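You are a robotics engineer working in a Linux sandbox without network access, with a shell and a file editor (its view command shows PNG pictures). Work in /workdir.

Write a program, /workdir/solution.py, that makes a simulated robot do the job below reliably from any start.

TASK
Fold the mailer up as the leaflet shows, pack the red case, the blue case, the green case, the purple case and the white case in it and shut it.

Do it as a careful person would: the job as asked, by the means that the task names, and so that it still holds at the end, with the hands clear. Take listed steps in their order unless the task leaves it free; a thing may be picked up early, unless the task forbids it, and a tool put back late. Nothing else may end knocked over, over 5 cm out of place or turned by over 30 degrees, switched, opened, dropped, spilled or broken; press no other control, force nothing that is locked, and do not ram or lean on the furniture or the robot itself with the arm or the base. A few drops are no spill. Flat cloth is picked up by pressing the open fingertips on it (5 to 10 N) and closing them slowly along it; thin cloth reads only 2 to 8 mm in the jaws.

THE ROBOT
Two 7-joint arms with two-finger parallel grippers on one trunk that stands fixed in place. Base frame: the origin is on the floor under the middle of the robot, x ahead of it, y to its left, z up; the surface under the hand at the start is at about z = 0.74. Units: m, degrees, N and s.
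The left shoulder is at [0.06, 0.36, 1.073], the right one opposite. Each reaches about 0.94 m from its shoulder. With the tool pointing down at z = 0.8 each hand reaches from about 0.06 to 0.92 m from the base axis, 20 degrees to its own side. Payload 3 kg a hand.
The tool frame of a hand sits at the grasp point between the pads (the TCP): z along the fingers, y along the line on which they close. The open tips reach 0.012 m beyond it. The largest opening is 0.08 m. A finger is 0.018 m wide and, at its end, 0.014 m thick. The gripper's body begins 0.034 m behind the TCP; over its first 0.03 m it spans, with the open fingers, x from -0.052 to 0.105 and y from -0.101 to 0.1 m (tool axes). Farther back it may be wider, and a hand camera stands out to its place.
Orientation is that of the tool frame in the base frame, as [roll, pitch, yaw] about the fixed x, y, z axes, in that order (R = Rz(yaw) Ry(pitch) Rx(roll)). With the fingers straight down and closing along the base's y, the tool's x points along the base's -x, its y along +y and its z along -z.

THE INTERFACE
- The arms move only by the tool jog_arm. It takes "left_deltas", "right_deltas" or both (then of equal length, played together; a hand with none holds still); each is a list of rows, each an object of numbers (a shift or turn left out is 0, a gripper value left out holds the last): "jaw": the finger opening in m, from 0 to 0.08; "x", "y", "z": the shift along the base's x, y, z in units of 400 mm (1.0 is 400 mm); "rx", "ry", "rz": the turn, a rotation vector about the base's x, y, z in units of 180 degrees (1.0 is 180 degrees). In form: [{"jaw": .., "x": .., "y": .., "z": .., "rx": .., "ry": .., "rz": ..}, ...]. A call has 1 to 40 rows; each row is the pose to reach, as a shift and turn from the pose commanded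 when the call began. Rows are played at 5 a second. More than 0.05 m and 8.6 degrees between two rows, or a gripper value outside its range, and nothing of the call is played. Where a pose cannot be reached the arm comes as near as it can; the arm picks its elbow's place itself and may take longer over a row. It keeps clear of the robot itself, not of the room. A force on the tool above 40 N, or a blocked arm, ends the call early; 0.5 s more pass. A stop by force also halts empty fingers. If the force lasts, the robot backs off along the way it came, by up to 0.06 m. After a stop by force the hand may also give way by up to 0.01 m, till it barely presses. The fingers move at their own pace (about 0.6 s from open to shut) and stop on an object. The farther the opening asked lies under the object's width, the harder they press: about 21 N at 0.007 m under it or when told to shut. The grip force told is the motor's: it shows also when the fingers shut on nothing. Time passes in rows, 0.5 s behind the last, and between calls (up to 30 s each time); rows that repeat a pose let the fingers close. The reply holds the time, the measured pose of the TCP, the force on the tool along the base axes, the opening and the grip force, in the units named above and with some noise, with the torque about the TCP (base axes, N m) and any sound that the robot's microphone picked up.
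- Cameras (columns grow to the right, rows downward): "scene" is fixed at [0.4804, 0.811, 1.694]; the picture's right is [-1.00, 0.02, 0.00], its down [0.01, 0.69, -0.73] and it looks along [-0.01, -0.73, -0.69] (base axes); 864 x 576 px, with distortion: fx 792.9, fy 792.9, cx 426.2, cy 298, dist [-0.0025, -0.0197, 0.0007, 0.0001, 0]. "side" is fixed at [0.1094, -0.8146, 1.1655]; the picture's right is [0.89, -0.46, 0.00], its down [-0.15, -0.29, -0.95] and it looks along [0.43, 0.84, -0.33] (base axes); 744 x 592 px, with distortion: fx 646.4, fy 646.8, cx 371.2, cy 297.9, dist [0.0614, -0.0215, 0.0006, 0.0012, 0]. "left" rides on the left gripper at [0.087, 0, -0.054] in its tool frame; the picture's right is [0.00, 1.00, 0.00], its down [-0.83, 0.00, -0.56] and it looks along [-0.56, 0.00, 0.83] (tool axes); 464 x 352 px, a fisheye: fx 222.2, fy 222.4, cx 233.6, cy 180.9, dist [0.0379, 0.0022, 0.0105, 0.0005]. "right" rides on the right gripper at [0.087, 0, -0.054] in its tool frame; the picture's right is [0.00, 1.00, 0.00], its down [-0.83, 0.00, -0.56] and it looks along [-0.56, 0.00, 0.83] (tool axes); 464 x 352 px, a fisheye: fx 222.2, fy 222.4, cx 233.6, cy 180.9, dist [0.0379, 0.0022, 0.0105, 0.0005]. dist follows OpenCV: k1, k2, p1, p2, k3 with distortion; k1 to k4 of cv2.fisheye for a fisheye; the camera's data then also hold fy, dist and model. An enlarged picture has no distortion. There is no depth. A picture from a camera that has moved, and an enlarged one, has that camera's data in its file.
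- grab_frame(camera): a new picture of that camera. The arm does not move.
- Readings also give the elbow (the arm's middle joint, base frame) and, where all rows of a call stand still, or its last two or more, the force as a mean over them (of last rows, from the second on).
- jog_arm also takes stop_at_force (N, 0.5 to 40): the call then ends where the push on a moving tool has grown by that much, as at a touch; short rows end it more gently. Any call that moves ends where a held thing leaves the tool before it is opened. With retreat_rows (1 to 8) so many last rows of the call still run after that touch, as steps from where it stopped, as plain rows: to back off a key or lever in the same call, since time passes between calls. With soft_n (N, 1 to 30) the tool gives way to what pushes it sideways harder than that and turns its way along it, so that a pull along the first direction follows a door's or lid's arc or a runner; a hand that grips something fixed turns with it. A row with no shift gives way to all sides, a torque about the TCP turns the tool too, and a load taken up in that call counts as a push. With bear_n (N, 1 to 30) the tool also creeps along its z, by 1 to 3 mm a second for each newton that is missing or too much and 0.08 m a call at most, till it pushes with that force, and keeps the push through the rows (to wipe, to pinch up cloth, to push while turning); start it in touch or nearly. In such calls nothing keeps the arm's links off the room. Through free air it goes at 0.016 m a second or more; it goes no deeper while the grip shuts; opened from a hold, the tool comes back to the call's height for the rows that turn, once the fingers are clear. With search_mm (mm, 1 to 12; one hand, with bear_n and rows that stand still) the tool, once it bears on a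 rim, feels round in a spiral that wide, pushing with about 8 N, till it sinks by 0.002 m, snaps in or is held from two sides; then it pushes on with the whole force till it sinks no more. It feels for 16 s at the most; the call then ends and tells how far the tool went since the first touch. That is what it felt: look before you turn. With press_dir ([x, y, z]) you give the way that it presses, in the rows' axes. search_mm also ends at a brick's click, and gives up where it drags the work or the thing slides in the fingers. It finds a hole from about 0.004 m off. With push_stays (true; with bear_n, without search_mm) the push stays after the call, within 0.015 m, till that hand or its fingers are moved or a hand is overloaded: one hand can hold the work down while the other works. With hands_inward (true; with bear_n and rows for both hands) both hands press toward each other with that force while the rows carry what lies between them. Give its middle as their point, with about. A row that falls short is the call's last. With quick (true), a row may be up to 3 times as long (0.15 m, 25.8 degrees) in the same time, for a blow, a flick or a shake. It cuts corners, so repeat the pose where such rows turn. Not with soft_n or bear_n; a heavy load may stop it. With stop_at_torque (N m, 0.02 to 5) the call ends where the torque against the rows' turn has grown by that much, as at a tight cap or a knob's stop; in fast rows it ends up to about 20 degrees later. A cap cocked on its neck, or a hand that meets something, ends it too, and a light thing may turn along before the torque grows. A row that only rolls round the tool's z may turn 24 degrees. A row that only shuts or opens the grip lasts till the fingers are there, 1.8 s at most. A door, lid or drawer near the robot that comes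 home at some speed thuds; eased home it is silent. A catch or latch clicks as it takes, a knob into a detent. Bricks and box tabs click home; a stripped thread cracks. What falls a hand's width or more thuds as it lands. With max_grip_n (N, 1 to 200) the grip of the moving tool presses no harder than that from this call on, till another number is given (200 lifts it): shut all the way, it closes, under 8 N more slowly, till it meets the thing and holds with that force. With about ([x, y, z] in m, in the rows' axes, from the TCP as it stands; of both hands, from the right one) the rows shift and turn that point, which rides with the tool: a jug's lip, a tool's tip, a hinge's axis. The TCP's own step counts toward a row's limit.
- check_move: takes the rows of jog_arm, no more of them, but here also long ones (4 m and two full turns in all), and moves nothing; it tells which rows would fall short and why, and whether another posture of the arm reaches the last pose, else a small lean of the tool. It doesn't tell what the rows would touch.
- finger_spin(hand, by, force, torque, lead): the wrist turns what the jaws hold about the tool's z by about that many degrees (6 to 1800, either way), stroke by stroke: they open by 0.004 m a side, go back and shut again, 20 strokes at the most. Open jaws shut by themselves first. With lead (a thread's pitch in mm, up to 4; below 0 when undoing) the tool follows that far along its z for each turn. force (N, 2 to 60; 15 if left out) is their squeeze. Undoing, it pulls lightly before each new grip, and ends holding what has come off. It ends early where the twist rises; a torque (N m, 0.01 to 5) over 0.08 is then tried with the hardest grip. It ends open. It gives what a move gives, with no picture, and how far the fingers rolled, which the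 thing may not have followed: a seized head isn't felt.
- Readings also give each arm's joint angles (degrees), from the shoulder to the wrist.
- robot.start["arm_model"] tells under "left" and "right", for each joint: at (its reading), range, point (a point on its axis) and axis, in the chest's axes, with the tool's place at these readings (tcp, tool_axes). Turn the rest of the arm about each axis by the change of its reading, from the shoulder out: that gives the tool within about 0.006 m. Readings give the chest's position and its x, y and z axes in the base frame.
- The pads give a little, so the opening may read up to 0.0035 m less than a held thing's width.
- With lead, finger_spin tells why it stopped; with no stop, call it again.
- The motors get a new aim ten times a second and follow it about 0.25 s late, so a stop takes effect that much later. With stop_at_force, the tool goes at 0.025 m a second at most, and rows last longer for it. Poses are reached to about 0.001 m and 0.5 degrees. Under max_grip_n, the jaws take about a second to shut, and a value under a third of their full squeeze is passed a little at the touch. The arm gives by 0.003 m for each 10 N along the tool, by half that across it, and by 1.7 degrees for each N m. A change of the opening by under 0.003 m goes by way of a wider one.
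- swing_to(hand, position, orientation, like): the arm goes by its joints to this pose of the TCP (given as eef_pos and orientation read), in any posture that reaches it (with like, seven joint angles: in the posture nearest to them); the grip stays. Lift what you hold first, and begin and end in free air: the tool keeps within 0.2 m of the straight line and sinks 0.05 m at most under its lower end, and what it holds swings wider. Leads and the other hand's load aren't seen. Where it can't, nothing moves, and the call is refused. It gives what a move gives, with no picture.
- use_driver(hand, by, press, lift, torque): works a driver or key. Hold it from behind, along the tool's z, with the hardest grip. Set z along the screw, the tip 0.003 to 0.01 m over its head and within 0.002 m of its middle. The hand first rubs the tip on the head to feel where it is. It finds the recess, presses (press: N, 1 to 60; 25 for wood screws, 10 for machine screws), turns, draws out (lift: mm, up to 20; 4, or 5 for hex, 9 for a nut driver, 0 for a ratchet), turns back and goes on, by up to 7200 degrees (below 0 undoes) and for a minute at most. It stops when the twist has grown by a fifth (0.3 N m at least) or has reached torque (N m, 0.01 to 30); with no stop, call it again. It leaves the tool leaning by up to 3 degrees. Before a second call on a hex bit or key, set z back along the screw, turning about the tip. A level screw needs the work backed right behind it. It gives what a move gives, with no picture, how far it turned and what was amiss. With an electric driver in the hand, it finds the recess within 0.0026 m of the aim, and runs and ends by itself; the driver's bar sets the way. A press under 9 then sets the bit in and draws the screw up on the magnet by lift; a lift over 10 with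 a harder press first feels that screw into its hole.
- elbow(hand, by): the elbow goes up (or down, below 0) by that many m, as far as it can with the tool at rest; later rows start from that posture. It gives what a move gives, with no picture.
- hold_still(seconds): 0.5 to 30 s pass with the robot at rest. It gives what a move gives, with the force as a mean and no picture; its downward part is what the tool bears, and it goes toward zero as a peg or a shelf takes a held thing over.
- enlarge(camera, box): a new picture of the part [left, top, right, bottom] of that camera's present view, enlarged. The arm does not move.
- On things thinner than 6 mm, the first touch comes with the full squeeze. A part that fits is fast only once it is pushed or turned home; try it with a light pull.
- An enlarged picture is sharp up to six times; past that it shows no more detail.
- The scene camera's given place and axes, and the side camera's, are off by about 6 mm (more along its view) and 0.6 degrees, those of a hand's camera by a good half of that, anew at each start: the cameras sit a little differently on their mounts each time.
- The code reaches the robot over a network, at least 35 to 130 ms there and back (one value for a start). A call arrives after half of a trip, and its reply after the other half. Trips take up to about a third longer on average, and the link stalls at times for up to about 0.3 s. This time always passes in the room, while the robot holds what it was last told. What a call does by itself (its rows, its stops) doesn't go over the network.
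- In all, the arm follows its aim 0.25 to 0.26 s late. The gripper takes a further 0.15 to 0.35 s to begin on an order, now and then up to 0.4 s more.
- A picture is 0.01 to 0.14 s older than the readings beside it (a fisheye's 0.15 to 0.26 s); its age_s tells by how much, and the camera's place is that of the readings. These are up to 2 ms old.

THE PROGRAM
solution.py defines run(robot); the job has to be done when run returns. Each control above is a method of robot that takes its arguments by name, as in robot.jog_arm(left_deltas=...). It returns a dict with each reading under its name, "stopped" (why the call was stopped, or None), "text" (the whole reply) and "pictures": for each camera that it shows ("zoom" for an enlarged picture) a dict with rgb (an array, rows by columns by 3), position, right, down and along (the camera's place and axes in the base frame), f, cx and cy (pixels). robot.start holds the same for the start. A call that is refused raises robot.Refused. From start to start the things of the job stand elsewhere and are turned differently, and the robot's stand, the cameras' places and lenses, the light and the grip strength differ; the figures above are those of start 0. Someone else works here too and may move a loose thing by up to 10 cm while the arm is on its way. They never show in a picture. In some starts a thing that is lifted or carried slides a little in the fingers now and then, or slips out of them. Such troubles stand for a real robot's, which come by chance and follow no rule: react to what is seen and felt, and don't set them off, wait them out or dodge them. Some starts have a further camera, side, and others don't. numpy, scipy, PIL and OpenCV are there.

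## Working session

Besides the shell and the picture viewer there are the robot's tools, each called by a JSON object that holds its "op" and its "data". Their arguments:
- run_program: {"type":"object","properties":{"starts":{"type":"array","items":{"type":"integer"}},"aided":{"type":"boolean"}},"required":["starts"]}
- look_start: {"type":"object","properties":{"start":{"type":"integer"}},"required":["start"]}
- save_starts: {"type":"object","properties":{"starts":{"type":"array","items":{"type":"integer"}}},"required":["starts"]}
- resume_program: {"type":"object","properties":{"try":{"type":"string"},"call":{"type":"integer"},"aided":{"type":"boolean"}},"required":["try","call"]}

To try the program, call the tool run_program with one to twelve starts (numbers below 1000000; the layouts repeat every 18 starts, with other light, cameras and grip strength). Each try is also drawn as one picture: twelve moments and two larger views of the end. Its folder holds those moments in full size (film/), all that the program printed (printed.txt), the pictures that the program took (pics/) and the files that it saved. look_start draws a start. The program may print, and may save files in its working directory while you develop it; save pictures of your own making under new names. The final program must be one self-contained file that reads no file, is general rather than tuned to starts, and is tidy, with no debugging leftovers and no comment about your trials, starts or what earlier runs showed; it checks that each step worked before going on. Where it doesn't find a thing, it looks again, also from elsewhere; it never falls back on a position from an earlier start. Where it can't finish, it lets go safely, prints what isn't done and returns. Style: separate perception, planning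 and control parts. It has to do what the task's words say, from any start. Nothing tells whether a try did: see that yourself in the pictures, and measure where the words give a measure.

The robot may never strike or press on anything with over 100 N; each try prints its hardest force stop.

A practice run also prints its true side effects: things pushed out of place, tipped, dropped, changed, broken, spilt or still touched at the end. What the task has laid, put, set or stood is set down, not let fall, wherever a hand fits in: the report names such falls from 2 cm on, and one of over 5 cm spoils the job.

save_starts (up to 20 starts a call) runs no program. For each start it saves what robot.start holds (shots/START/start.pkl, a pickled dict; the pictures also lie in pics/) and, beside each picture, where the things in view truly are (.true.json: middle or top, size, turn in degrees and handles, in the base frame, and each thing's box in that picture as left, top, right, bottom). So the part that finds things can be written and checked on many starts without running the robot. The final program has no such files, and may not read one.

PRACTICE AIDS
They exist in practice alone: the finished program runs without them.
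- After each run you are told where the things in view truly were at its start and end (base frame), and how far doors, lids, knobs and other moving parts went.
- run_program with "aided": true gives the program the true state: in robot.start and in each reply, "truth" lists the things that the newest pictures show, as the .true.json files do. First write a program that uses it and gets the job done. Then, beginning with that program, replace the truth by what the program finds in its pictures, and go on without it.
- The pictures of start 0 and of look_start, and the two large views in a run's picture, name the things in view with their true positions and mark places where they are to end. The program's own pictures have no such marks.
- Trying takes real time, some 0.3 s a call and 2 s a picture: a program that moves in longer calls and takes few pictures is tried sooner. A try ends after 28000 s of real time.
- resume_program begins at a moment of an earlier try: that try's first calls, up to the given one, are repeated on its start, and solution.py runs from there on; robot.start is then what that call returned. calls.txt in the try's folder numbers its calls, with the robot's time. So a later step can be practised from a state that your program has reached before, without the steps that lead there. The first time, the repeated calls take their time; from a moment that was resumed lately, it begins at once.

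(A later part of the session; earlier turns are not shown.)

```bash
cd /workdir; head -c 29000 src/d_ctrl.py
```

```text
# ======================================================================================================================
# Control
# ======================================================================================================================

class Hitch(Exception):
    """A move did not go as planned."""


@dataclass
class Pin:
    """A hand that holds the mailer down."""
    hand: str
    force: float
    frame: Frame            # of the mailer
    offset: np.ndarray      # from the hand to that frame
    renewals: int = 1


class Arms:
    """The robot's arms and hand cameras, in the table frame."""

    def __init__(self, robot):
        self.robot, self.readings = robot, robot.start
        self.aims = {hand: self.measured(hand) for hand in SHOULDER}
        self.mounts = {hand: np.zeros(6) for hand in SHOULDER}
        self.jaws = {hand: self.opening(hand) for hand in SHOULDER}     # as last ordered
        self.greys = {}
        self.clicks = 0
        self.pin = None

    def measured(self, hand):
        axes = Rotation.from_euler('xyz', self.readings[f'{hand}_orientation'], degrees=True).as_matrix()
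        return Pose(np.array(self.readings[f'{hand}_eef_pos']) * 1000 - TABLE_Z * UP, axes)

    def force(self, hand):
        return np.array(self.readings.get(f'{hand}_mean force', self.readings[f'{hand}_wrist_force']))

    def opening(self, hand):
        return self.readings[f'{hand}_opening'] * 1000

    def wait(self, seconds):
        self.readings = self.robot.hold_still(seconds=seconds)

    def view(self, hand):
        picture = self.robot.grab_frame(camera=hand)['pictures'][hand]
        view = View(hand, picture, self.opening(hand), self.mounts[hand], self.greys.get(hand))
        self.greys[hand] = view.grey
        return view

    def swing_elbow(self, hand, swivel, rise=0.0):
        """In free air, swings an elbow outward to this angle of the upper arm's joint, with the wrist the usual way round."""
        turn, pitch, before, elbow, forearm, wrist, flange = self.readings[f'{hand}_joint angles']
        twist = 0.6 * (ELBOW_UP - swivel)
        like = [turn + before - swivel, max(pitch, 0.4 * swivel), swivel, elbow, twist, abs(wrist), flange + 0.7 * (forearm - twist)]
        position = list(self.readings[f'{hand}_eef_pos'] + UP * rise / 1000)
        with suppress(self.robot.Refused):
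            self.readings = self.robot.swing_to(hand=hand, position=position, orientation=self.readings[f'{hand}_orientation'], like=like)
        self.aims[hand] = self.measured(hand)

    def twisted(self, hand):
        joints = self.readings[f'{hand}_joint angles']
        return abs(joints[2] - ELBOW_UP) > 35 or abs(joints[4]) > 90

    def raise_elbows(self):
        for hand in SHOULDER:
            if self.twisted(hand) and self.aims[hand].at[2] > TRAVEL_HEIGHT - 30:
                self.swing_elbow(hand, ELBOW_UP)

    def hold_down(self, pin):
        self.pin = pin
        self.move({pin.hand: [self.aims[pin.hand]] * 9}, bear_n=pin.force, push_stays=True, press_dir=[0, 0, -1])

    def _follow_pin(self, moved):
        """The mailer goes with the hand that holds it down, which yields a little."""
        if self.pin and self.pin.hand in moved:
            self.pin = None
        elif self.pin:
            self.pin.frame.origin[:2] = self.measured(self.pin.hand).at[:2] + self.pin.offset

    def _renew_pin(self, stopped):
        """Holds the mailer down again if a jolt made that hand let go."""
        pin = self.pin
        if not (pin and pin.renewals and f'({pin.hand} hand)' in stopped):
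            return False
        self.aims[pin.hand] = self.measured(pin.hand)
        self.hold_down(replace(pin, renewals=pin.renewals - 1))
        return True

    def _deltas(self, hand, poses):
        """Rows for jog_arm. Small changes of the opening are left out, since the jaws would open wide for them."""
        aim, jaw, rows = self.aims[hand], self.jaws[hand], []
        for pose in poses:
            turn = Rotation.from_matrix(pose.axes @ aim.axes.T).as_rotvec() / np.pi
            rows.append(dict(zip(('x', 'y', 'z', 'rx', 'ry', 'rz'), map(float, (*(pose.at - aim.at) / 400, *turn)))))
            if pose.jaw is not None and abs(pose.jaw - jaw) > 3.2:
                jaw = float(np.clip(pose.jaw, 0, 80))
                rows[-1]['jaw'] = jaw / 1000
        return rows

    def _note_jaw(self, hand, played, stopped):
        """Keeps track of the ordered opening; a stop by force halts empty fingers where they are."""
        self.jaws[hand] = [self.jaws[hand], *(row['jaw'] * 1000 for row in played if 'jaw' in row)][-1]
        if stopped and self.readings[f'{hand}_grasp_force'] < 12:
            self.jaws[hand] = self.opening(hand)

    def _note_aim(self, hand, poses, reply, touched_in, options):
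        """Keeps track of the commanded pose, from which the next rows count."""
        measured = self.measured(hand)
        if touched_in:
            before, after = [self.aims[hand], *poses][touched_in - 1:touched_in + 1]
            way = (after.at - before.at) / (np.linalg.norm(after.at - before.at) + 1e-9)
            self.aims[hand] = Pose(after.at + way * (way @ (measured.at - after.at)), after.axes)
        elif reply['stopped'] or 'out of reach' in reply['text']:
            self.aims[hand] = measured
        elif 'bear_n' in options:
            self.aims[hand] = poses[-1].at_height(measured.at[2] - 0.3 * self.force(hand)[2]).opened(None)
        else:
            self.aims[hand] = poses[-1].opened(None)

    def settle(self, hand, gain):
        """In free air, moves the noted aim part of the way to the measured pose, or all the way if that is far off."""
        aim, measured = self.aims[hand], self.measured(hand)
        self.aims[hand], = interpolate(hand, aim, measured, [1 if np.linalg.norm(aim.at - measured.at) > 5 else gain])

    def move(self, paths, step=40.0, turn=8.0, carrying=False, exact=True, **options):
        """Takes the hands along their paths. Tells whether a touch that was asked for ended the move.

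        A move that need not be exact cuts across what lies a little out of reach, and ends quietly where the arm cannot follow."""
        rows, patience = rows_along(self.aims, paths, step, turn), 15
        while all(rows.values()):
            deltas = {f'{hand}_deltas': self._deltas(hand, poses[:40]) for hand, poses in rows.items()}
            try:
                self.readings = reply = self.robot.jog_arm(**deltas, **options)
            except self.robot.Refused as refusal:
                raise Hitch(f'a move was refused: {refusal}') from refusal
            text = reply['text']
            self.clicks += ''.join(re.findall(r'heard:.*', text)).count('click')
            stop = re.search(r'(?:stopped in|as the arm can:) row (\d+)', text)
            played = int(stop[1]) if stop else 40
            touched, lost = 'as much as was asked' in text, 'held thing left' in text
            for hand, poses in rows.items():
                self._note_jaw(hand, deltas[f'{hand}_deltas'][:played], reply['stopped'] and not lost)
                self._note_aim(hand, poses[:40], reply, touched and min(played, len(poses)), options)
            self._follow_pin(() if 'bear_n' in options else paths)
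            if touched:
                return True
            if reply['stopped'] and (carrying or not lost) and not self._renew_pin(reply['stopped']):
                raise Hitch(reply['stopped'])
            for distance, angle in re.findall(r'short by ([\d.]+) m and ([\d.]+)', text):
                patience -= 1
                if not patience or float(angle) > 3 or float(distance) > (0.005 if exact or 'stretched' not in text else 0.05):
                    if exact:
                        raise Hitch('a pose was out of reach')
                    return False
            rows = rows_along(self.aims, {hand: poses[played:] for hand, poses in rows.items()}, step, turn)
        return False

    def way_for(self, hand, poses):
        """Where the other hand has to go, if it is idle, to let this one pass through the poses."""
        other = other_hand(hand)
        idle, side = self.aims[other], np.sign(SHOULDER[other][1])
        points = np.concatenate([np.linspace(a.at, b.at, 6) for a, b in zip([self.aims[hand], *poses], poses)])
        gap = 245 + 60 * max(abs(pose.axes[1, 1]) for pose in (*poses, idle))
        ahead = points[:, 0] - idle.at[0]
        needed = (side * points[:, 1] + np.sqrt(np.clip(gap ** 2 - 0.3 * ahead ** 2, 0, None))).max()
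        if idle.at[2] < 75 or side * idle.at[1] > needed - 10:
            return {}
        return {other: Pose(vec(min(idle.at[0], 720), side * needed, 200), tool(90 * side))}

    def arrived(self, hand, goal):
        return np.linalg.norm(self.measured(hand).at - goal.at) < 12 and angle_between(self.measured(hand), goal) < 5

    def travel(self, goals):
        """Takes the empty hands to poses in free air. An arm that falls short in an awkward posture is straightened out."""
        if len(goals) == 1:
            (hand, goal), = goals.items()
            goals = {**self.way_for(hand, [goal]), **goals}
        self._cross(goals)
        if stuck := [hand for hand, goal in goals.items()
                     if not self.arrived(hand, goal) and self.twisted(hand) and self.aims[hand].at[2] > 70]:
            for hand in stuck:
                self.swing_elbow(hand, ELBOW_UP, max(0, TRAVEL_HEIGHT - self.aims[hand].at[2]))
            self._cross(goals)
        if any(goal.jaw is not None and abs(self.opening(hand) - goal.jaw) > 5 for hand, goal in goals.items()):
            self.wait(1)
        for hand, goal in goals.items():
            if not self.arrived(hand, goal):
                raise Hitch('a pose was out of reach')
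            self.settle(hand, 0.25)

    def _cross(self, goals):
        """Up, across and down; one hand after the other where they might meet."""
        starts = {hand: self.aims[hand] for hand in goals}
        rises = {hand: max(0, TRAVEL_HEIGHT - start.at[2]) for hand, start in starts.items()}
        turns = [list(goals)]
        if len(goals) == 2:
            left, right = (np.linspace(starts[hand].at[:2], goals[hand].at[:2], 10) for hand in ('left', 'right'))
            gaps = np.linalg.norm(left - right, axis=1)
            if gaps[0] < 250:
                rises = dict.fromkeys(goals, max(rises.values()))
            if gaps.min() < min(240, gaps[0] - 20, gaps[-1] - 20):
                left_first = np.linalg.norm(left[-1] - right[0]) > np.linalg.norm(right[-1] - left[0])
                turns = [[hand] for hand in sorted(goals, reverse=not left_first)]
        for hands in turns:
            self.move({hand: [starts[hand].shifted(z=rises[hand]), goals[hand].at_height(max(goals[hand].at[2], TRAVEL_HEIGHT)),
                              goals[hand], goals[hand]] for hand in hands}, exact=False, max_grip_n=200)


class Hand:
    """One hand, working in a frame."""

    def __init__(self, arms, name, frame=Frame()):
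        self.arms, self.name, self.frame = arms, name, frame

    @property
    def aim(self):
        return self.frame.from_table(self.arms.aims[self.name])

    @property
    def measured(self):
        return self.frame.from_table(self.arms.measured(self.name))

    @property
    def force(self):
        return self.frame.turn.T @ self.arms.force(self.name)

    @property
    def opening(self):
        return self.arms.opening(self.name)

    def path(self, poses):
        return {self.name: [self.frame.to_table(pose) for pose in poses]}

    def go(self, *poses, **options):
        return self.arms.move(self.path(poses), **options)

    def travel(self, pose):
        self.arms.travel({self.name: self.frame.to_table(pose)})

    def grip(self, jaw, **options):
        self.go(*[self.aim.opened(jaw)] * 3, **options)

    def offset(self, pose):
        """The aim that gets the hand to a pose against a springy load, going by how far the arm gave way so far."""
        return pose.shifted(*np.clip(self.aim.at - self.measured.at, -5, 5))

    def steer(self, *poses):
        self.go(*map(self.offset, poses))

    def descend(self, pose):
        """Comes down to a pose, feeling for anything in the way."""
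        if self.go(pose, step=5, stop_at_force=5):
            raise Hitch('something was in the way of the fingers')
        if np.linalg.norm(self.force) < 2:
            self.arms.settle(self.name, 0.4)

    def lower(self, pose):
        self.travel(pose.at_height(max(pose.at[2] + 20, 58)))
        self.descend(pose)

    def feel_for(self, pose):
        """From just above, finds a surface that should stop the hand at this pose."""
        if not self.go(pose.shifted(z=-5), step=0.8, stop_at_force=2):
            raise Hitch('the fingers found nothing to stand on')

    def touch(self, pose):
        self.lower(pose.shifted(z=4.5))
        self.feel_for(pose)

    def hold_down(self, force):
        """Presses on the mailer till the hand is moved again."""
        self.arms.hold_down(Pin(self.name, force, self.frame, self.frame.origin[:2] - self.arms.measured(self.name).at[:2]))

    def pin(self, pose, force):
        self.travel(pose.at_height(TRAVEL_HEIGHT))
        self.arms.swing_elbow(self.name, ELBOW_OUT)
        self.touch(pose)
        self.hold_down(force)

    def pin_card(self, y, force, jaw=56):
        """The hand leans outward, away from the working one."""
        self.pin(fingertip((-72, y, CARD), tool(180, 8), (FINGER_WIDTH / 2, 0), jaw), force)


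def pry_up(hand, hinge, y, length):
    """Presses on the free edge of a flat panel and lifts it by friction. Returns how far off its place the edge was."""
    hand.touch(blade((hinge + length + 5, y, 0.2)))
    pressing, advance = hand.aim.shifted(z=0.3), 8
    for _ in range(6):
        pressing = pressing.shifted(x=-advance)
        hand.go(*[pressing] * 3, step=1.2)
        if hand.force[0] > 11:
            break
        advance = min((13 - hand.force[0]) / 2.5, 4)
    else:
        raise Hitch('the finger did not meet the edge of the card')
    preload = hand.measured.at[0] - pressing.at[0]
    offset = hand.measured.at[0] - FINGER_WIDTH / 2 - hinge - length
    arc = [(length - preload * (1 - angle / 125)) * heading(angle) for angle in (*range(1, 10), *np.arange(10, 51, 2.5))]
    hand.go(*[pressing.shifted(x=out + preload - length, z=up) for out, up in arc])
    hand.go(blade((hinge + length + 5 + offset, y, arc[-1][1] - 4)), step=8)
    return offset


def fold_panel(hand, hinge, y, length, angle, top, dwell):
    """Folds a panel that now stands at `angle` inward to `top` and holds it there, since the card springs back."""
    def holding(fold, gap):
        out, up = folding_tip(fold, length)
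        return blade((hinge + out + gap, y, up))

    if angle < 14:
        hinge += pry_up(hand, hinge, y, length)
        hand.go(holding(15, 4.5).shifted(z=5), holding(15, 4.5).shifted(z=0.5), step=5)
    else:
        hand.lower(holding(15, 8).shifted(z=2))
    hand.go(*[holding(fold, -1.5) for fold in (*range(20, 101, 5), 100, 100)])
    if hand.force[0] < 1.2:
        hand.go(holding(60, 10))
        raise Hitch('the finger slipped over the edge of the card')
    hand.go(*[holding(fold, -1.5) for fold in steps(100, top, 5)])
    hand.arms.wait(dwell)
    hand.go(*[holding(fold, 2) for fold in steps(top, 70, 10)], holding(70, 8).shifted(z=25))


def fold_ear(hand, end):
    beside = ear_push(0, end).shifted(x=17)
    hand.lower(beside.shifted(y=-55 * end))
    hand.go(beside, step=12)
    hand.go(*[ear_push(angle, end) for angle in np.linspace(0, 158, 22)])
    hand.arms.wait(4)
    hand.go(*[ear_push(angle, end) for angle in steps(158, 70, 16)], ear_push(70, end).shifted(z=50))


def right_side(hand):
    """Pushes a side, which gives way when its ears are folded, upright again."""
    hand.lower(blade((116, 0, 26)))
    hand.go(blade((94, 0, 26)), step=2, stop_at_force=3)
    hand.go(blade((108, 0, 26)), blade((108, 0, 50)))


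def slide_mailer(arms, mailer, slide):
    hand = Hand(arms, slide.hand, Frame(mailer.pose))
    hand.lower(slide.grip.opened(26))
    hand.grip(0, max_grip_n=15)
    try:
        if hand.opening < 0.8:
            raise Hitch('the fingers missed the side wall')
        arms.move({slide.hand: [Frame(pose).to_table(slide.grip) for pose in slide.poses]}, carrying=True)
    finally:
        hand.grip(26)


def raise_creased_front(hand, wall):
    """Stands up a front whose inner wall is already bent, and comes astride it."""
    hand.lower(front_wall_push(wall).shifted(y=-12))
    hand.go(*[front_wall_push(fold) for fold in steps(wall, 86, 2)])
    hand.go(*[front_wall_push(86, jaw) for jaw in (*range(72, 23, -8), 20, 20, 20)])
    hand.go(*[astride_front(34, roll, True) for roll in (35, 30, 25, 20, 15)])


def raise_front(hand, wall, top, inner):
    """Stands the overhanging front up from these folds and brings it over the ears, with a finger on either side of the wall."""
    start = front_push(wall, top, inner)
    hand.lower(start.shifted(y=-12))
    if wall < 10:
        if not hand.go(start.shifted(y=6), step=0.8, stop_at_force=2):
            raise Hitch('the finger did not meet the front edge')
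        shift, wall = hand.measured.at[1] - start.at[1] - 0.5, 36
        hand.go(*[front_push(fold, top + min(fold, 7), inner + min(fold, 5), np.interp(fold, (0, 6, 36), (4, 7, 0))).shifted(y=shift)
                  for fold in (*np.arange(0, 6, 0.8), *range(6, wall + 1, 2))])
    hand.go(*[front_push(fold, top + 8, inner + 5) for fold in steps(wall, 88, 3)])
    hand.arms.wait(5)
    for folds in np.array_split(steps(top + 8, 86, 3), 4):
        hand.go(*[front_push(90, fold, inner + 6) for fold in folds])
    hand.go(*[astride_front(37, 17)] * 3, step=3)


def press_inner_wall(hand, creased):
    """Slides down astride the front wall, which turns the inner wall down; eases off where that catches."""
    for _ in range(5):
        for z in 32, 28, 24, 20, 14, 8, 5:
            hand.go(*[astride_front(z, np.interp(z, (28, 33), (0, 8)), creased)] * 3, step=2, max_grip_n=200)
            if hand.force[2] > 14:
                break
        else:
            return
        hand.go(*[astride_front(37, 17, creased)] * 3, step=3)
    raise Hitch('the inner wall would not go down')


def squeeze_front(hand, creased):
    """Brings the inner wall up against the front wall; its tabs scrape over the floor."""
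    for jaw in (14,) if creased else (26, 22, 18, 14):
        hand.go(*[near_pad((LEAD_X, -57.5, 5), 0, jaw)] * 3)
    for pull, lift in (0, 0), (2, 0), (0, 1), (4, 1), (0, 0), (6, 2):
        hand.go(*[Pose(vec(LEAD_X, -52.5 - pull, 17.5 + lift), tool(0), 0)] * 6, step=2)
        if hand.opening < 11:
            break
    if not 7 < hand.opening < 14:
        raise Hitch('the inner wall did not come up against the front wall')


def latch_front(hand, latched):
    """Eases the grip and slides down the squeezed walls till their tabs click into the floor."""
    wall = Pose(vec(LEAD_X, -52.5, 17.5), tool(0))
    for grip, z in (14, 15), (14, 13), (11, 12), (11, 11), (8, 10), (8, 9), (6, 9), (14, 7):
        hand.go(*[wall.at_height(z)] * 3, step=1, max_grip_n=grip)
        if latched() or hand.force[2] > 26:
            break
    hand.go(wall, step=3)
    hand.grip(24, max_grip_n=200)
    hand.go(*[Pose(vec(LEAD_X, -28, 22), tool(0), 80)] * 3, step=8)


def press_tabs(hand):
    """Presses on the top of the standing front wall, over each of its tabs."""
    for x in 53, -53:
        top = fingertip((x, -53, WALL_HEIGHT), tool(0), (0, 0), 0)
        hand.lower(top.shifted(z=7))
        hand.go(top.shifted(z=-6), step=0.8, stop_at_force=12)
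        hand.go(top.shifted(z=20))


def hold_front_wall(hand, tilt):
    """Takes the mailer by its front wall and tips it forward, which lifts the lid's end off the table."""
    wall = Pose(vec(-55, -53, 27), tool(180))
    hand.lower(wall.opened(30))
    hand.grip(0, max_grip_n=200)
    if not 6 < hand.opening < 13:
        hand.grip(30)
        raise Hitch('the fingers missed the front wall')
    tip_mailer(hand, tilt)


def tip_mailer(hand, tilt):
    foot = vec(-55, -58, 0)
    hand.go(Pose(foot + rot('x', tilt) @ (0, 5, 27), rot('x', tilt) @ tool(180)), turn=1.5)


def crease_flap(hand):
    """Pinches the flap up against a finger that stands on the lid."""
    preload, top = vec(-11.4, 0), 111
    hand.lower(flap_pinch((FLAP_LENGTH + 7, -8), 0, -14))
    hand.go(flap_pinch((FLAP_LENGTH + 7, -8), 0, -10))
    hand.go(*[flap_pinch((FLAP_LENGTH, -8), 12, -10)] * 5, max_grip_n=15)
    hand.go(*[flap_pinch(preload + (FLAP_LENGTH - k, 9.5 * k - 8), None, 10 * k - 10) for k in steps(0, 1, 0.2)])
    hand.go(*[flap_pinch(preload + (FLAP_LENGTH - 1, 1.5), None, 8, 1.2)] * 2, step=2)
    path, jaw = [], 100
    for angle in range(21, top + 1, 3):
        pose = flap_pinch(preload + flap_tip(angle), np.interp(angle, (20, 45, 80), (6, 4, 1.5)), 8, 1.2)
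        if pose.jaw < jaw - 3.2 or angle == top:
            jaw = pose.jaw
        path.append(pose.opened(jaw))
    hand.go(*path)
    hand.arms.wait(2)
    clear = preload + (0.9 * FLAP_LENGTH, 0.6 * FLAP_LENGTH)
    hand.go(*[flap_pinch(preload + flap_tip(90), 0, 8, 1.2)] * 2, *[flap_pinch(clear, 0, 8, 1.2)] * 2)
    hand.go(flap_pinch(clear, None, -2), flap_pinch(clear, None, -60), step=15)


def raise_back_wall(lead, helper):
    """Lifts the lid by its nose till the back wall's fold is set; the helper holds the tipped mailer."""
    lead.lower(far_pad((LEAD_X, 212, 3), -10, 80))
    lead.go(far_pad((LEAD_X, 199, 3), -10, 80), *map(nose_lift, (4, 6, 8, 11, 14)), step=15)
    tip_mailer(helper, 0)
    lead.go(*map(nose_lift, (*steps(14, 66, 4), *steps(66, 20, 6))), far_pad((LEAD_X, 205, 130), 0, 80))


def stop_front(hand, setback):
    """Pushes the mailer back by the front wall. It is pressed against these fingers from now on, which keeps it square."""
    hand.lower(front_stop(-12))
    hand.go(*[front_stop(2 + setback)] * 3, step=3)
    hand.frame.origin += hand.frame.turn @ (0, hand.measured.at[1] - front_stop(0).at[1], 0)


def swing_lid_over(hand, wall, lid):
    """Stands the back wall up from these folds and brings the lid down till its flap hangs over the front wall."""
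    hand.lower(lid_swing(wall - 5, lid).shifted(y=12))
    bent = min(lid + 12, 85 - TUCK_GAPE)
    hand.go(lid_swing(wall - 5, lid), lid_swing(wall, lid), lid_swing(wall + 3, lid + 5),
            *[lid_swing(angle, bent) for angle in steps(wall + 4, 90, 3)])
    hand.go(*map(lid_press, steps(90 - bent, TUCK_GAPE, 3)), lid_press(TUCK_GAPE))


def tuck_flap(back, front):
    """One hand bends the flap under while the other lowers the lid. Tells whether the flap went in behind the front wall.

    The fingers slide up the flap all the time, which wedges the lid under the other hand so that the mailer cannot back away."""
    back.steer(*[lid_press(TUCK_GAPE)] * 3)
    front.go(front.aim.shifted(y=-20), *[flap_push(TUCK_GAPE, 45, 24).shifted(y=-15)] * 2, step=15)
    front.arms.settle(front.name, 0.5)
    front.go(*[flap_push(TUCK_GAPE, flap, np.interp(flap, (65, 110), (24, 19))) for flap in (*steps(45, 110, 4), 110)])
    for gape, flap, distance in (21, 114, 18), (18, 112, 16), (15, 110, 14), (12, 104, 12), (9, 96, 8):
        goals = {back: lid_press(gape), front: flap_push(gape, flap, distance)}
        back.arms.move({name: path for hand, goal in goals.items() for name, path in hand.path([hand.offset(goal)] * 4).items()})
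        if back.force[2] > 18:
            return False
    return True


def press_home(hand):
    """Presses down a lid whose flap is in, and gives its fold time to set."""
    for gape in 6, 2, -2:
        hand.steer(*[lid_press(gape)] * 4)
        if hand.force[2] > 22:
            break
    hand.arms.wait(5)


def shut_lid(back, front, wall, lid, setback):
    """The hand leaves along the lid's arc, so that a lid that springs open does not shove the mailer."""
    stop_front(front, setback)
    swing_lid_over(back, wall, lid)
    try:
        tucked = tuck_flap(back, front)
    finally:
        front.go(front.aim.shifted(y=-10, z=2), from_front((-85, 45), 45), step=15)
    if tucked:
        press_home(back)
    back.go(*map(lid_press, steps(10, 80, 7)), lid_swing(50, 35).shifted(y=15), exact=False)
    if not tucked:
        raise Hitch('the flap would not go in')


def press_lid(hand):
    """Presses home a lid that has come up a little."""
    home = Pose(vec(20, -32, 38 + TIP), tool(0), 0)
    hand.lower(home.shifted(z=45))
    hand.go(home, step=2, stop_at_force=8)


def lower_case(hand, pose):
    """Lowers a held case, which should stand at this pose of the hand, till it bears on something."""
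    if not hand.go(pose.shifted(z=5), step=5, stop_at_force=3):
        hand.go(pose.shifted(z=-6), step=1, stop_at_force=2)


def drag_case(hand, top, shift):
    """Presses the shut fingertips on a case and slides it along."""
    hand.lower(top.shifted(z=8))
    if not hand.go(top.shifted(z=-6), step=0.8, stop_at_force=1.5):
        raise Hitch('the fingers did not meet the case')
    start = hand.aim
    hand.go(*[start] * 3, start.shifted(*shift), step=2.5, bear_n=3, press_dir=[0, 0, -1])
    hand.go(hand.aim.shifted(z=30), step=10)


def release_case(hand):
    hand.grip(hand.opening + 8)
    hand.go(hand.aim.shifted(z=20), *[hand.aim.at_height(85)] * 2, step=20)


def move_case(hand, start, way, goal):
    """Takes a case from one pose of the hand to another, low over the table. If that fails, it is put back."""
    def holding():
        return -2.5 < hand.opening - CASE_HEIGHT < 1.2 or -3.5 < hand.opening - CASE_WIDTH < 1.7

    jaw = hand.opening
    if hand.go(start.shifted(z=22), start, step=5, stop_at_force=5):
        raise Hitch('something was in the way of the fingers')
    hand.grip(0, max_grip_n=200)
    if not holding():
        hand.grip(jaw)
        raise Hitch('the fingers did not close on the case alone')
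    try:
        hand.go(start.shifted(z=LIFT), step=15, carrying=True, exact=False)
        hand.go(*way, *[goal.shifted(z=LIFT)] * 2, step=25, carrying=True, exact=False)
        if not holding():
            raise Hitch('the case slipped out of the fingers')
        if not hand.arms.arrived(hand.name, goal.shifted(z=LIFT)):
            raise Hitch('a pose was out of reach')
        lower_case(hand, goal)
        if hand.aim.at[2] > goal.at[2] + 12:
            raise Hitch('something was in the way of the case')
    except Hitch:
        if holding():
            with suppress(Hitch):
                hand.go(hand.aim.at_height(goal.at[2] + LIFT), *way[::-1], start.shifted(z=LIFT), step=25, exact=False)
            lower_case(hand, hand.aim.at_height(start.at[2]))
        raise
    finally:
        release_case(hand)
```

```bash
cd /workdir; tail -c +29001 src/d_ctrl.py; ./lg 098_start64; ./lg 098_start70
```

```text
== 098_start64
  mailer [599.4 -54.3 -78.8] edge [398.   0.   0.] station [483. -15. -90.] lead 1
  PRINT Looking again: the finger slipped over the edge of the card
  PRINT Looking again: forced drop
  PRINT Looking again: forced drop
  PRINT Looking again: the fingers did not close on the case alone
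  PRINT Looking again: the flap would not go in
  PRINT Looking again: the flap would not go in
  PRINT Looking again: the flap would not go in
  PRINT Looking again: the flap would not go in
#### FAILED it did not work in 6 tries
  PRINT FAILED it did not work in 6 tries
  TRUE clicks 2 fw=89 wt=86 iw=92 bw=52 l=52 f=51 s+=91 fe+=90 be+=89 w+=91 s-=91 fe-=90 be-=88 w-=90 | r[-43. -21.  16.]t0 b[-45.  33.  16.]t0 g[ 46. -27.  16.]t0 p[46. 31. 16.]t0 w[ 2.  7. 16.]t0
== 098_start70
  mailer [ 586.4  113.3 -109.3] edge [450.    2.    0.2] station [534.6 102.3 -89.8] lead -1
  PRINT Looking again: the inner wall did not come up against the front wall
  PRINT Looking again: forced drop
  PRINT Looking again: forced drop
  PRINT Looking again: the fingers did not close on the case alone
  PRINT Looking again: stopped in row 4 (right hand): the held thing left the tool; the commanded pose is now the measured one
  PRINT Looking again: something was in the way of the case
#### END 684 1531 s
  TRUE clicks 2 fw=89 wt=78 iw=100 bw=86 l=95 f=84 s+=91 fe+=90 be+=89 w+=94 s-=91 fe-=90 be-=89 w-=93 | r[ 49. -18.  16.]t0 b[-44. -18.  16.]t0 g[-43.  30.  16.]t0 p[49. 29. 16.]t0 w[ 1.  6. 16.]t0
```

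```bash
cd /workdir; cat dev/debug.py; ./lg 098_start64 8 | head -70
```

```text
# ---------------- development wrapper ----------------
import pickle, sys, base64, time, traceback
np.set_printoptions(precision=1, suppress=True, linewidth=220)
LOG=open('log.txt','w')
def log(*a): print(*a,file=LOG); LOG.flush()
TN={'front wall':'front wall','wall top':'wall top','inner wall':'inner wall','back wall':'back wall','lid':'lid','flap':'lid flap'}
for _s,_w in ((1,'right'),(-1,'left')):
    TN.update({f'side{_s:+}':_w+' side',f'front ear{_s:+}':_w+' front ear',f'back ear{_s:+}':_w+' back ear',f'wing{_s:+}':_w+' lid wing'})
def short(n): return ''.join(w[0] for w in n.replace('+1','').replace('-1','').split())+('+' if '+' in n else '-' if '-' in n else '')
class Spy:
    def __init__(s,robot,n=0):
        s.r=robot; s.Refused=robot.Refused; s.n=n; s.T={}; s.now={}; s.job=None; s.last={}; s.t=0
        s.start=robot.start
        if 'left_eef_pos' not in s.start: s.start=robot.hold_still(seconds=.5); s.n+=1
        s.take(s.start)
    def take(s,r):
        s.now={t['name']:t for t in r.get('truth') or []}; s.T.update(s.now); s.t=r.get('time',s.t)
    def truth(s):
        m=s.T.get('mailer')
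        if not m: return None
        return Mailer(vec(*np.array(m['centre'][:2])*1000,m['yaw']),{k:s.T['mailer '+v]['now'] for k,v in TN.items() if 'mailer '+v in s.T})
    def __getattr__(s,name):
        def call(**kw):
            r=getattr(s.r,name)(**kw); s.n+=1; s.take(r)
            if 'time' not in r: return r
            f=sys._getframe(1); names=[]; fr=None
            while f:
                c=f.f_code.co_name; o=f.f_locals.get('self')
                if isinstance(o,Hand) and fr is None: fr=o.frame
                if c not in ('move','go','run','attempt','call','<lambda>','action') and f.f_code.co_filename==Job.look.__code__.co_filename: names.append(c)
                f=f.f_back
            fr=fr or (Frame(s.job.mailer.pose) if s.job and s.job.mailer else Frame())
            o=f"{s.n} {s.t:.0f}s {'<'.join(names[:2])}"
            for h in SHOULDER:
                if h+'_deltas' in kw or np.linalg.norm(r[h+'_wrist_force'])>2.5:
                    p=fr.turn.T@(np.array(r[h+'_eef_pos'])*1000-TABLE_Z*UP-fr.origin); F=fr.turn.T@np.array(r.get(h+'_mean force',r[h+'_wrist_force']))
                    o+=f" |{h[0]} {p[0]:.0f},{p[1]:.1f},{p[2]:.1f} F{F[0]:.0f},{F[1]:.0f},{F[2]:.0f} j{r[h+'_opening']*1000:.1f}/{r[h+'_grasp_force']:.0f}" if h+'_deltas' in kw else f" |{h[0]} y{p[1]:.1f} F{np.linalg.norm(F):.0f}"
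            if 'move_case' in names or 'drag_case' in names:
                h=[h for h in SHOULDER if h+'_deltas' in kw][0]; tcp=np.array(r[h+'_eef_pos'])*1000; R=Rotation.from_euler('xyz',r[h+'_orientation'],degrees=True).as_matrix()
                cs=[t for n_,t in s.T.items() if n_.endswith(' case')]
                if cs:
                    t=min(cs,key=lambda t:np.linalg.norm(np.array(t['centre'])*1000-tcp)); o+=f" {t['name'][0]}{((np.array(t['centre'])*1000-tcp)@R).round().astype(int)} t{t.get('tilt')}"
            if name=='swing_to' or 'other arm' in r['text']: o+=' J'+str([np.round(r[h+'_joint angles']).astype(int).tolist() for h in SHOULDER])
            m=s.truth()
            if m:
                ch={k:v for k,v in m.folds.items() if abs(v-s.last.get(k,0))>=2}; s.last.update(ch)
                o+=' | '+' '.join(f'{short(k)}={v:.0f}' for k,v in ch.items())
                if 'pose' not in s.last or np.abs(wrap(m.pose-s.last['pose'])).max()>1.5 or abs(s.T['mailer']['tilt']-s.last['tilt'])>1.5:
                    s.last['pose']=m.pose; s.last['tilt']=s.T['mailer']['tilt']; q=fr.turn.T@(vec(*m.pose[:2],0)-fr.origin); o+=f" M{q[0]:.1f},{q[1]:.1f},{m.pose[2]:.0f} t{s.last['tilt']}"
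            extra=[l.replace('out of reach, approached as far as the arm can','OOR').replace('the force on the tool passed its limit','passed its').replace('(the readings are from after the stop); the commanded pose is now the measured one','')[:130] for l in r['text'].split('\n') if l.strip() and not l.startswith(('left_','right_','time:','chest','left joints','right joints','stops so far'))]
            extra=[re.sub(r'stopped in row (\d+) .*held thing left.*',r'LEFT\1',l) for l in extra]; extra=['touch' if 'as much as was asked' in l else l for l in extra]
            log(o,*extra); return r
        return call
    def snap(s,name,cam='side',at=(0,0,30),size=300):
        try: c=s.r.grab_frame(camera=cam)['pictures'][cam]
        except s.Refused: cam='scene'; c=s.r.grab_frame(camera=cam)['pictures'][cam]
        m=s.truth() or s.job.mailer; d=vec(*placed(at[:2],m.pose),at[2]+TABLE_Z)/1000-c['position']; z=d@c['along']
        u=c['cx']+c['f']*(d@c['right'])/z; v=c['cy']+c['f']*(d@c['down'])/z
        H,W=c['rgb'].shape[:2]; w=c['f']*size/2000/z; hh=w*H/W; u=np.clip(u,w,W-w); v=np.clip(v,hh,H-hh)
        im=np.ascontiguousarray(s.r.enlarge(camera=cam,box=[int(u-w),int(v-hh),int(u+w),int(v+hh)])['pictures']['zoom']['rgb'][...,::-1]); s.n+=2
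        cv2.putText(im,name,(5,22),0,0.7,(0,255,255),2); cv2.imwrite(f's_{s.n:03d}.png',im)
TRUE_FOLDS=False; SPY=None; VIEWS=[]
_view=Arms.view
def view(self,hand):
    v=_view(self,hand); VIEWS.append(dict(n=SPY.n,hand=hand,pic={k:x for k,x in v.picture.items()},opening=self.opening(hand),mount=v.mount,grey=v.grey,T=dict(SPY.T),guess=SPY.job.mailer and (SPY.job.mailer.pose,SPY.job.mailer.folds))); return v
Arms.view=view
_refit=refit_mailer
def refit_mailer(views,guess,unsure,turn):
    t=time.process_time(); f=_refit(views,guess,unsure,turn); m=SPY.truth(); o=f'  FIT {len(views)}v matched {f.matched:.2f} cpu {time.process_time()-t:.1f}'
    if m: o+=f' err {wrap(f.mailer.pose-m.pose)} '+' '.join(f"{short(k)}={v:.0f}/{m.folds.get(k,-99):.0f}" for k,v in f.mailer.folds.items() if k in unsure or abs(v-m.folds.get(k,0))>6)
    else: o+=f' {f.mailer.pose} '+' '.join(f"{short(k)}={f.mailer.folds[k]:.0f}" for k in unsure)
    if m and TRUE_FOLDS: f.mailer.folds.update({k:max(0,m.folds[k]) for k in f.mailer.folds if k in m.folds}); f.matched=max(f.matched,.61)
    log(o); return f
_find=find_cases
def find_cases(views,names,centre,reach,*a,**k):
    F=_find(views,names,centre,reach,*a,**k); o=''
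    for n in names:
        t=SPY.T.get(n+' case'); c=F.get(n)
        if c is None:
            if len(views)!=2: o+=f' {n}:none'
        elif t:
            e=np.linalg.norm(c.pose[:2]-np.array(t['centre'][:2])*1000); a_=wrap(c.pose[2]-t['yaw'],90)
            if e>3 or abs(a_)>4 or len(views)==1: o+=f' {n}:{c.pose[:2].round()} m{c.merit:.2f} e{e:.1f} a{a_:.0f}'
    if o: log('  CASES',o)
    return F
_fb=fit_block
def fit_block(views,mailer,name,places):
    b=_fb(views,mailer,name,places); t=SPY.T.get(name+' case')
    log('  BLOCK',name,b and f'{b.pose.round()} h{b.height:.0f} tilt {b.tilt:.0f} m{b.merit:.2f}',*([f"true tilt {t['tilt']} z{t['centre'][2]*1000-740:.0f} err {(vec(*b.pose[:2],b.height+740)-np.array(t['centre'])*1000).round()} at {SPY.job.mailer.local(np.array(t['centre'])*1000).round()}"] if t and b else []))
    return b
_print=print
def print(*a,**k):
    _print(*a,**k)
    if 'file' not in k: _print('  PRINT',*a,file=LOG)
def state(job):
    plain=lambda o:{k:v for k,v in vars(o).items()}
    t=job.table
    return dict(mailer=job.mailer and plain(job.mailer),cases={n:plain(c) for n,c in job.cases.items()},packed=dict(job.packed),
        table=t and (np.packbits(t.free),t.edge),mounts=job.arms.mounts,greys=job.arms.greys,n=SPY.n,
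        rest={k:v for k,v in vars(job).items() if k not in ('arms','mailer','cases','packed','table')})
def restore(job,S):
    job.mailer=Mailer(**S['mailer']); job.cases={n:Case(**c) for n,c in S['cases'].items()}; job.packed=S['packed']
    g=Grid((200,-600),(1100,600),3.0); job.table=Table(g,np.unpackbits(S['table'][0])[:g.shape[0]*g.shape[1]].reshape(g.shape).astype(bool),S['table'][1])
    job.arms.mounts=S['mounts']; job.arms.greys=S['greys']; vars(job).update(S['rest'])
def run(robot):
    global SPY
    import zlib
    S=STATE and pickle.loads(zlib.decompress(base64.b64decode(STATE)))
    SPY=Spy(robot,S['n'] if S else 0); SPY.job=job=Job(SPY); states={}
    if S: restore(job,S)
    try:
        for k,(name,stage) in list(enumerate(job.stages()))[FIRST:LAST+1]:
            states[k]=state(job); log(f'#### {k} {name} (call {SPY.n}, {SPY.t:.0f} s)'); stage()
            if k==0: log('  mailer',job.mailer.pose,'edge',job.table.edge,'station',job.station,'lead',lead_side(job.station))
        states[LAST+1]=state(job); log('#### END',SPY.n,f'{SPY.t:.0f} s')
    except (Unfinished,Hitch) as e:
        log('#### FAILED',e); print('FAILED',e); job.let_go()
    except Exception:
        log('#### CRASH',traceback.format_exc()); raise
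    finally:
        pickle.dump(states,open('states.pkl','wb')); pickle.dump(VIEWS,open('views.pkl','wb'))
        m=SPY.truth()
        if m: log('  TRUE clicks',job.arms.clicks,' '.join(f'{short(k)}={v:.0f}' for k,v in m.folds.items()),'|',' '.join(f"{n[0]}{Frame(m.pose).from_table(Pose(np.array(SPY.T[n+' case']['centre'])*1000-740*UP,np.eye(3))).at.round()}t{SPY.T[n+' case']['tilt']}" for n in CASES if n+' case' in SPY.T))
== 098_start64
#### 8 shutting the lid (call 466, 1044 s)
468 1052s descend<lower |l 0,-86.5,33.8 F-1,-0,0 j79.9/0 | 
469 1054s stop_front<shut_lid |l -0,-70.5,34.3 F-0,-0,0 j79.9/0 |  M-0.2,3.1,-92 t0
471 1059s descend<lower |r 0,206.9,50.8 F0,-0,-0 j0.0/19 | 
472 1064s swing_lid_over<shut_lid |r -1,58.9,105.6 F-0,3,0 j0.0/20 | bw=91 l=11
473 1068s swing_lid_over<shut_lid |r -1,17.7,74.7 F1,-1,4 j0.0/20 | l=62
474 1070s steer<tuck_flap |r -0,16.9,73.9 F-1,2,2 j0.0/20 | 
475 1072s tuck_flap<shut_lid |l -0,-88.2,82.2 F0,-1,0 j79.9/0 |r y16.6 F3 | 
476 1076s tuck_flap<shut_lid |l -0,-54.3,71.1 F-1,-4,-0 j79.9/0 |r y17.9 F5 | f=106
477 1077s tuck_flap<shut_lid |l 0,-51.6,64.3 F0,-4,-1 j79.9/0 |r 0,18.8,71.6 F1,4,6 j0.0/19 | l=67 f=112
478 1078s tuck_flap<shut_lid |l 0,-53.3,62.5 F0,-5,-1 j79.9/0 |r 0,16.8,68.4 F-0,5,4 j0.0/20 | l=72
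479 1080s tuck_flap<shut_lid |l 0,-54.6,58.3 F0,-4,-0 j79.9/0 |r 0,16.2,67.1 F-0,3,3 j0.0/20 | l=75 f=104
480 1081s tuck_flap<shut_lid |l 0,-56.2,55.6 F-0,-4,-0 j79.9/0 |r 0,15.9,64.5 F-0,3,3 j0.0/19 | bw=88 l=80 f=96
481 1083s tuck_flap<shut_lid |l -0,-56.9,54.8 F0,-1,0 j79.9/0 |r 0,15.2,63.9 F1,3,6 j0.0/20 | f=94
482 1084s shut_lid<shut |l 0,-98.7,47.8 F0,1,-0 j79.9/0 |r y12.1 F5 | 
483 1085s steer<press_home |r -1,13.5,63.6 F2,2,12 j0.0/20 | bw=86 l=83 f=91
484 1087s steer<press_home |r -0,14.1,63.0 F2,3,23 j0.0/19 | 
485 1092s wait<press_home |r y16.7 F23 | f=89
486 1095s shut_lid<shut |r -2,116.7,109.3 F-1,0,-0 j0.0/19 | bw=52 l=50 f=64 M-0.0,-4.5,-92 t0
491 1106s swing_elbow<raise_elbows J[[18, 12, 9, 130, -3, 39, -60], [-2, 10, 26, 133, -8, 38, -61]] | 
  FIT 2v matched 0.87 cpu 2.0 err [ 0.9 -0.4  0.2] be-=97/89 w+=104/94 w-=108/94 bw=56/52 l=45/50
  CASES  red:[471.  23.] m0.88 e3.7 a-3
  CASES  blue:[518.  24.] m0.81 e3.6 a0
  CASES  white:[494. -17.] m0.86 e3.3 a0
493 1115s descend<lower |l -0,-85.8,33.9 F-0,-0,-1 j79.9/0 | 
494 1117s stop_front<shut_lid |l -0,-71.1,33.9 F-0,-0,0 j79.9/0 |  M-0.5,2.1,-92 t0
496 1122s descend<lower |r -0,101.5,97.4 F0,-1,-0 j0.2/21 | 
497 1126s swing_lid_over<shut_lid |r 0,19.2,79.4 F0,1,-1 j0.2/21 | bw=84 l=66
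498 1127s swing_lid_over<shut_lid |r 0,16.5,74.9 F-1,0,1 j0.2/21 | l=72
499 1128s steer<tuck_flap |r 0,16.7,74.4 F0,-0,2 j0.2/21 | 
500 1130s tuck_flap<shut_lid |l 0,-89.5,82.8 F0,0,-1 j79.9/0 | bw=81 l=75
501 1134s tuck_flap<shut_lid |l 1,-54.4,70.6 F-1,-4,-1 j79.9/0 |r y17.8 F4 | f=90
502 1136s tuck_flap<shut_lid |l -0,-51.6,66.4 F0,-3,1 j79.9/0 |r -1,16.8,70.2 F1,2,1 j0.2/21 | l=80 f=86 M-0.5,4.1,-92 t0
503 1137s tuck_flap<shut_lid |l 0,-53.0,62.2 F-1,-2,3 j79.9/0 |r 0,16.4,69.7 F-0,0,2 j0.2/22 | f=76 M0.4,6.1,-92 t0
504 1139s tuck_flap<shut_lid |l -0,-55.5,57.5 F-0,-2,4 j79.8/0 |r 0,16.5,69.6 F1,-2,8 j0.2/22 | iw=98
505 1140s tuck_flap<shut_lid |l -0,-56.8,55.4 F-0,-0,0 j79.9/0 |r 0,16.5,69.2 F5,-2,21 j0.2/21 | 
506 1142s shut_lid<shut |l 1,-99.3,47.2 F-1,1,0 j79.9/0 |r y14.7 F21 | 
507 1145s shut_lid<shut |r -0,117.7,109.9 F-0,0,-0 j0.2/21 | bw=52 l=50 f=64
  PRINT Looking again: the flap would not go in
  FIT 2v matched 0.89 cpu 2.0 err [ 1.  -0.3  0.4] be-=97/89 w+=104/93 w-=108/92 bw=57/52 l=45/50
  CASES  red:[476.  22.] m0.89 e4.2 a-1
  CASES  blue:[525.  23.] m0.85 e4.0 a-2
  CASES  green:[467. -61.] m0.91 e3.0 a0
513 1163s descend<lower |l 1,-85.2,34.0 F0,-0,0 j79.9/0 | 
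514 1165s stop_front<shut_lid |l 1,-71.4,34.8 F-0,-0,0 j79.9/0 |  M-0.3,1.9,-92 t0
516 1171s descend<lower |r 1,100.9,97.1 F1,-0,-0 j0.0/21 | 
517 1174s swing_lid_over<shut_lid |r -0,19.4,78.0 F-1,0,1 j0.0/21 | bw=85 l=66
518 1175s swing_lid_over<shut_lid |r -0,15.9,73.7 F-0,2,0 j0.0/21 | l=70
519 1176s steer<tuck_flap |r -0,17.3,74.5 F-0,1,0 j0.0/21 | 
520 1178s tuck_flap<shut_lid |l -1,-89.0,83.2 F-0,-1,1 j79.9/0 | bw=82 l=73
521 1182s tuck_flap<shut_lid |l 1,-54.2,70.3 F-1,-3,-1 j79.9/0 |r y18.4 F5 | bw=80 f=92
522 1184s tuck_flap<shut_lid |l 1,-52.2,65.7 F-0,-3,0 j79.9/0 |r -0,16.4,70.0 F-0,2,2 j0.0/21 | bw=82 l=80 w-=92
523 1185s tuck_flap<shut_lid |l -1,-52.3,61.8 F0,-1,1 j79.9/0 |r 0,15.8,69.1 F-0,0,2 j0.0/20 | f=83 M0.6,5.0,-92 t0
524 1187s tuck_flap<shut_lid |l -1,-55.9,58.0 F-0,-0,0 j79.9/0 |r 0,15.8,68.9 F1,-1,5 j0.0/21 | 
525 1188s tuck_flap<shut_lid |l 0,-57.8,55.9 F-0,-0,0 j79.9/0 |r 0,15.9,68.6 F4,-3,16 j0.0/21 | l=82
526 1189s tuck_flap<shut_lid |l 0,-59.9,55.1 F-0,-0,-0 j79.9/0 |r -0,16.0,68.6 F7,-3,28 j0.0/21 | w+=92
527 1191s shut_lid<shut |l 1,-100.5,46.3 F-1,0,-0 j79.9/0 |r y14.5 F28 | 
528 1194s shut_lid<shut |r -1,116.3,109.4 F-0,1,0 j0.0/21 | bw=52 l=50 f=64
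  PRINT Looking again: the flap would not go in
  FIT 2v matched 0.88 cpu 1.8 err [ 1.1 -0.5 -0.1] be-=97/89 w+=104/92 w-=108/91 bw=57/52 l=44/50
  CASES  red:[479.  22.] m0.88 e4.1 a0
  CASES  blue:[530.  23.] m0.85 e3.5 a1
  CASES  green:[472. -61.] m0.92 e3.1 a0
  CASES  white:[505. -17.] m0.87 e3.9 a1
534 1212s descend<lower |l 0,-85.1,32.7 F0,0,0 j79.9/0 | 
535 1214s stop_front<shut_lid |l 1,-70.9,34.3 F-0,-0,0 j79.9/0 |  M-0.6,2.9,-91 t0
537 1219s descend<lower |r 1,99.9,99.0 F-1,1,1 j0.2/21 | 
538 1222s swing_lid_over<shut_lid |r -1,20.4,80.3 F-0,0,0 j0.2/21 | bw=83 l=66
539 1224s swing_lid_over<shut_lid |r -0,16.5,74.8 F2,1,2 j0.2/21 | l=72
```

```bash
cd /workdir; ./lg 098_start70 '7' xxx | grep -nE 'PRINT|look| M|TRUE' | cut -c1-190 | awk '{k=$0; sub(/.* M/,"M",k); split(k,a," "); key=a[1] a[2] a[3]; if(key!=last || /PRINT/){print}; last=key}' | tail -50
```

```text
16:  PRINT Looking again: forced drop
98:  PRINT Looking again: forced drop
135:  PRINT Looking again: the fingers did not close on the case alone
216:  PRINT Looking again: LEFT4
251:606 1356s move_case<move_case |r 551,100.8,73.2 F-0,1,0 j36.0/28 w[-1  1 22] t3 |  M530.0,217.0,-88 t0
252:607 1358s lower_case<move_case |r 551,100.5,37.1 F0,0,1 j36.0/27 w[-1  0 22] t3 |  M530.0,219.0,-88 t0 touch
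260:  PRINT Looking again: something was in the way of the case
```

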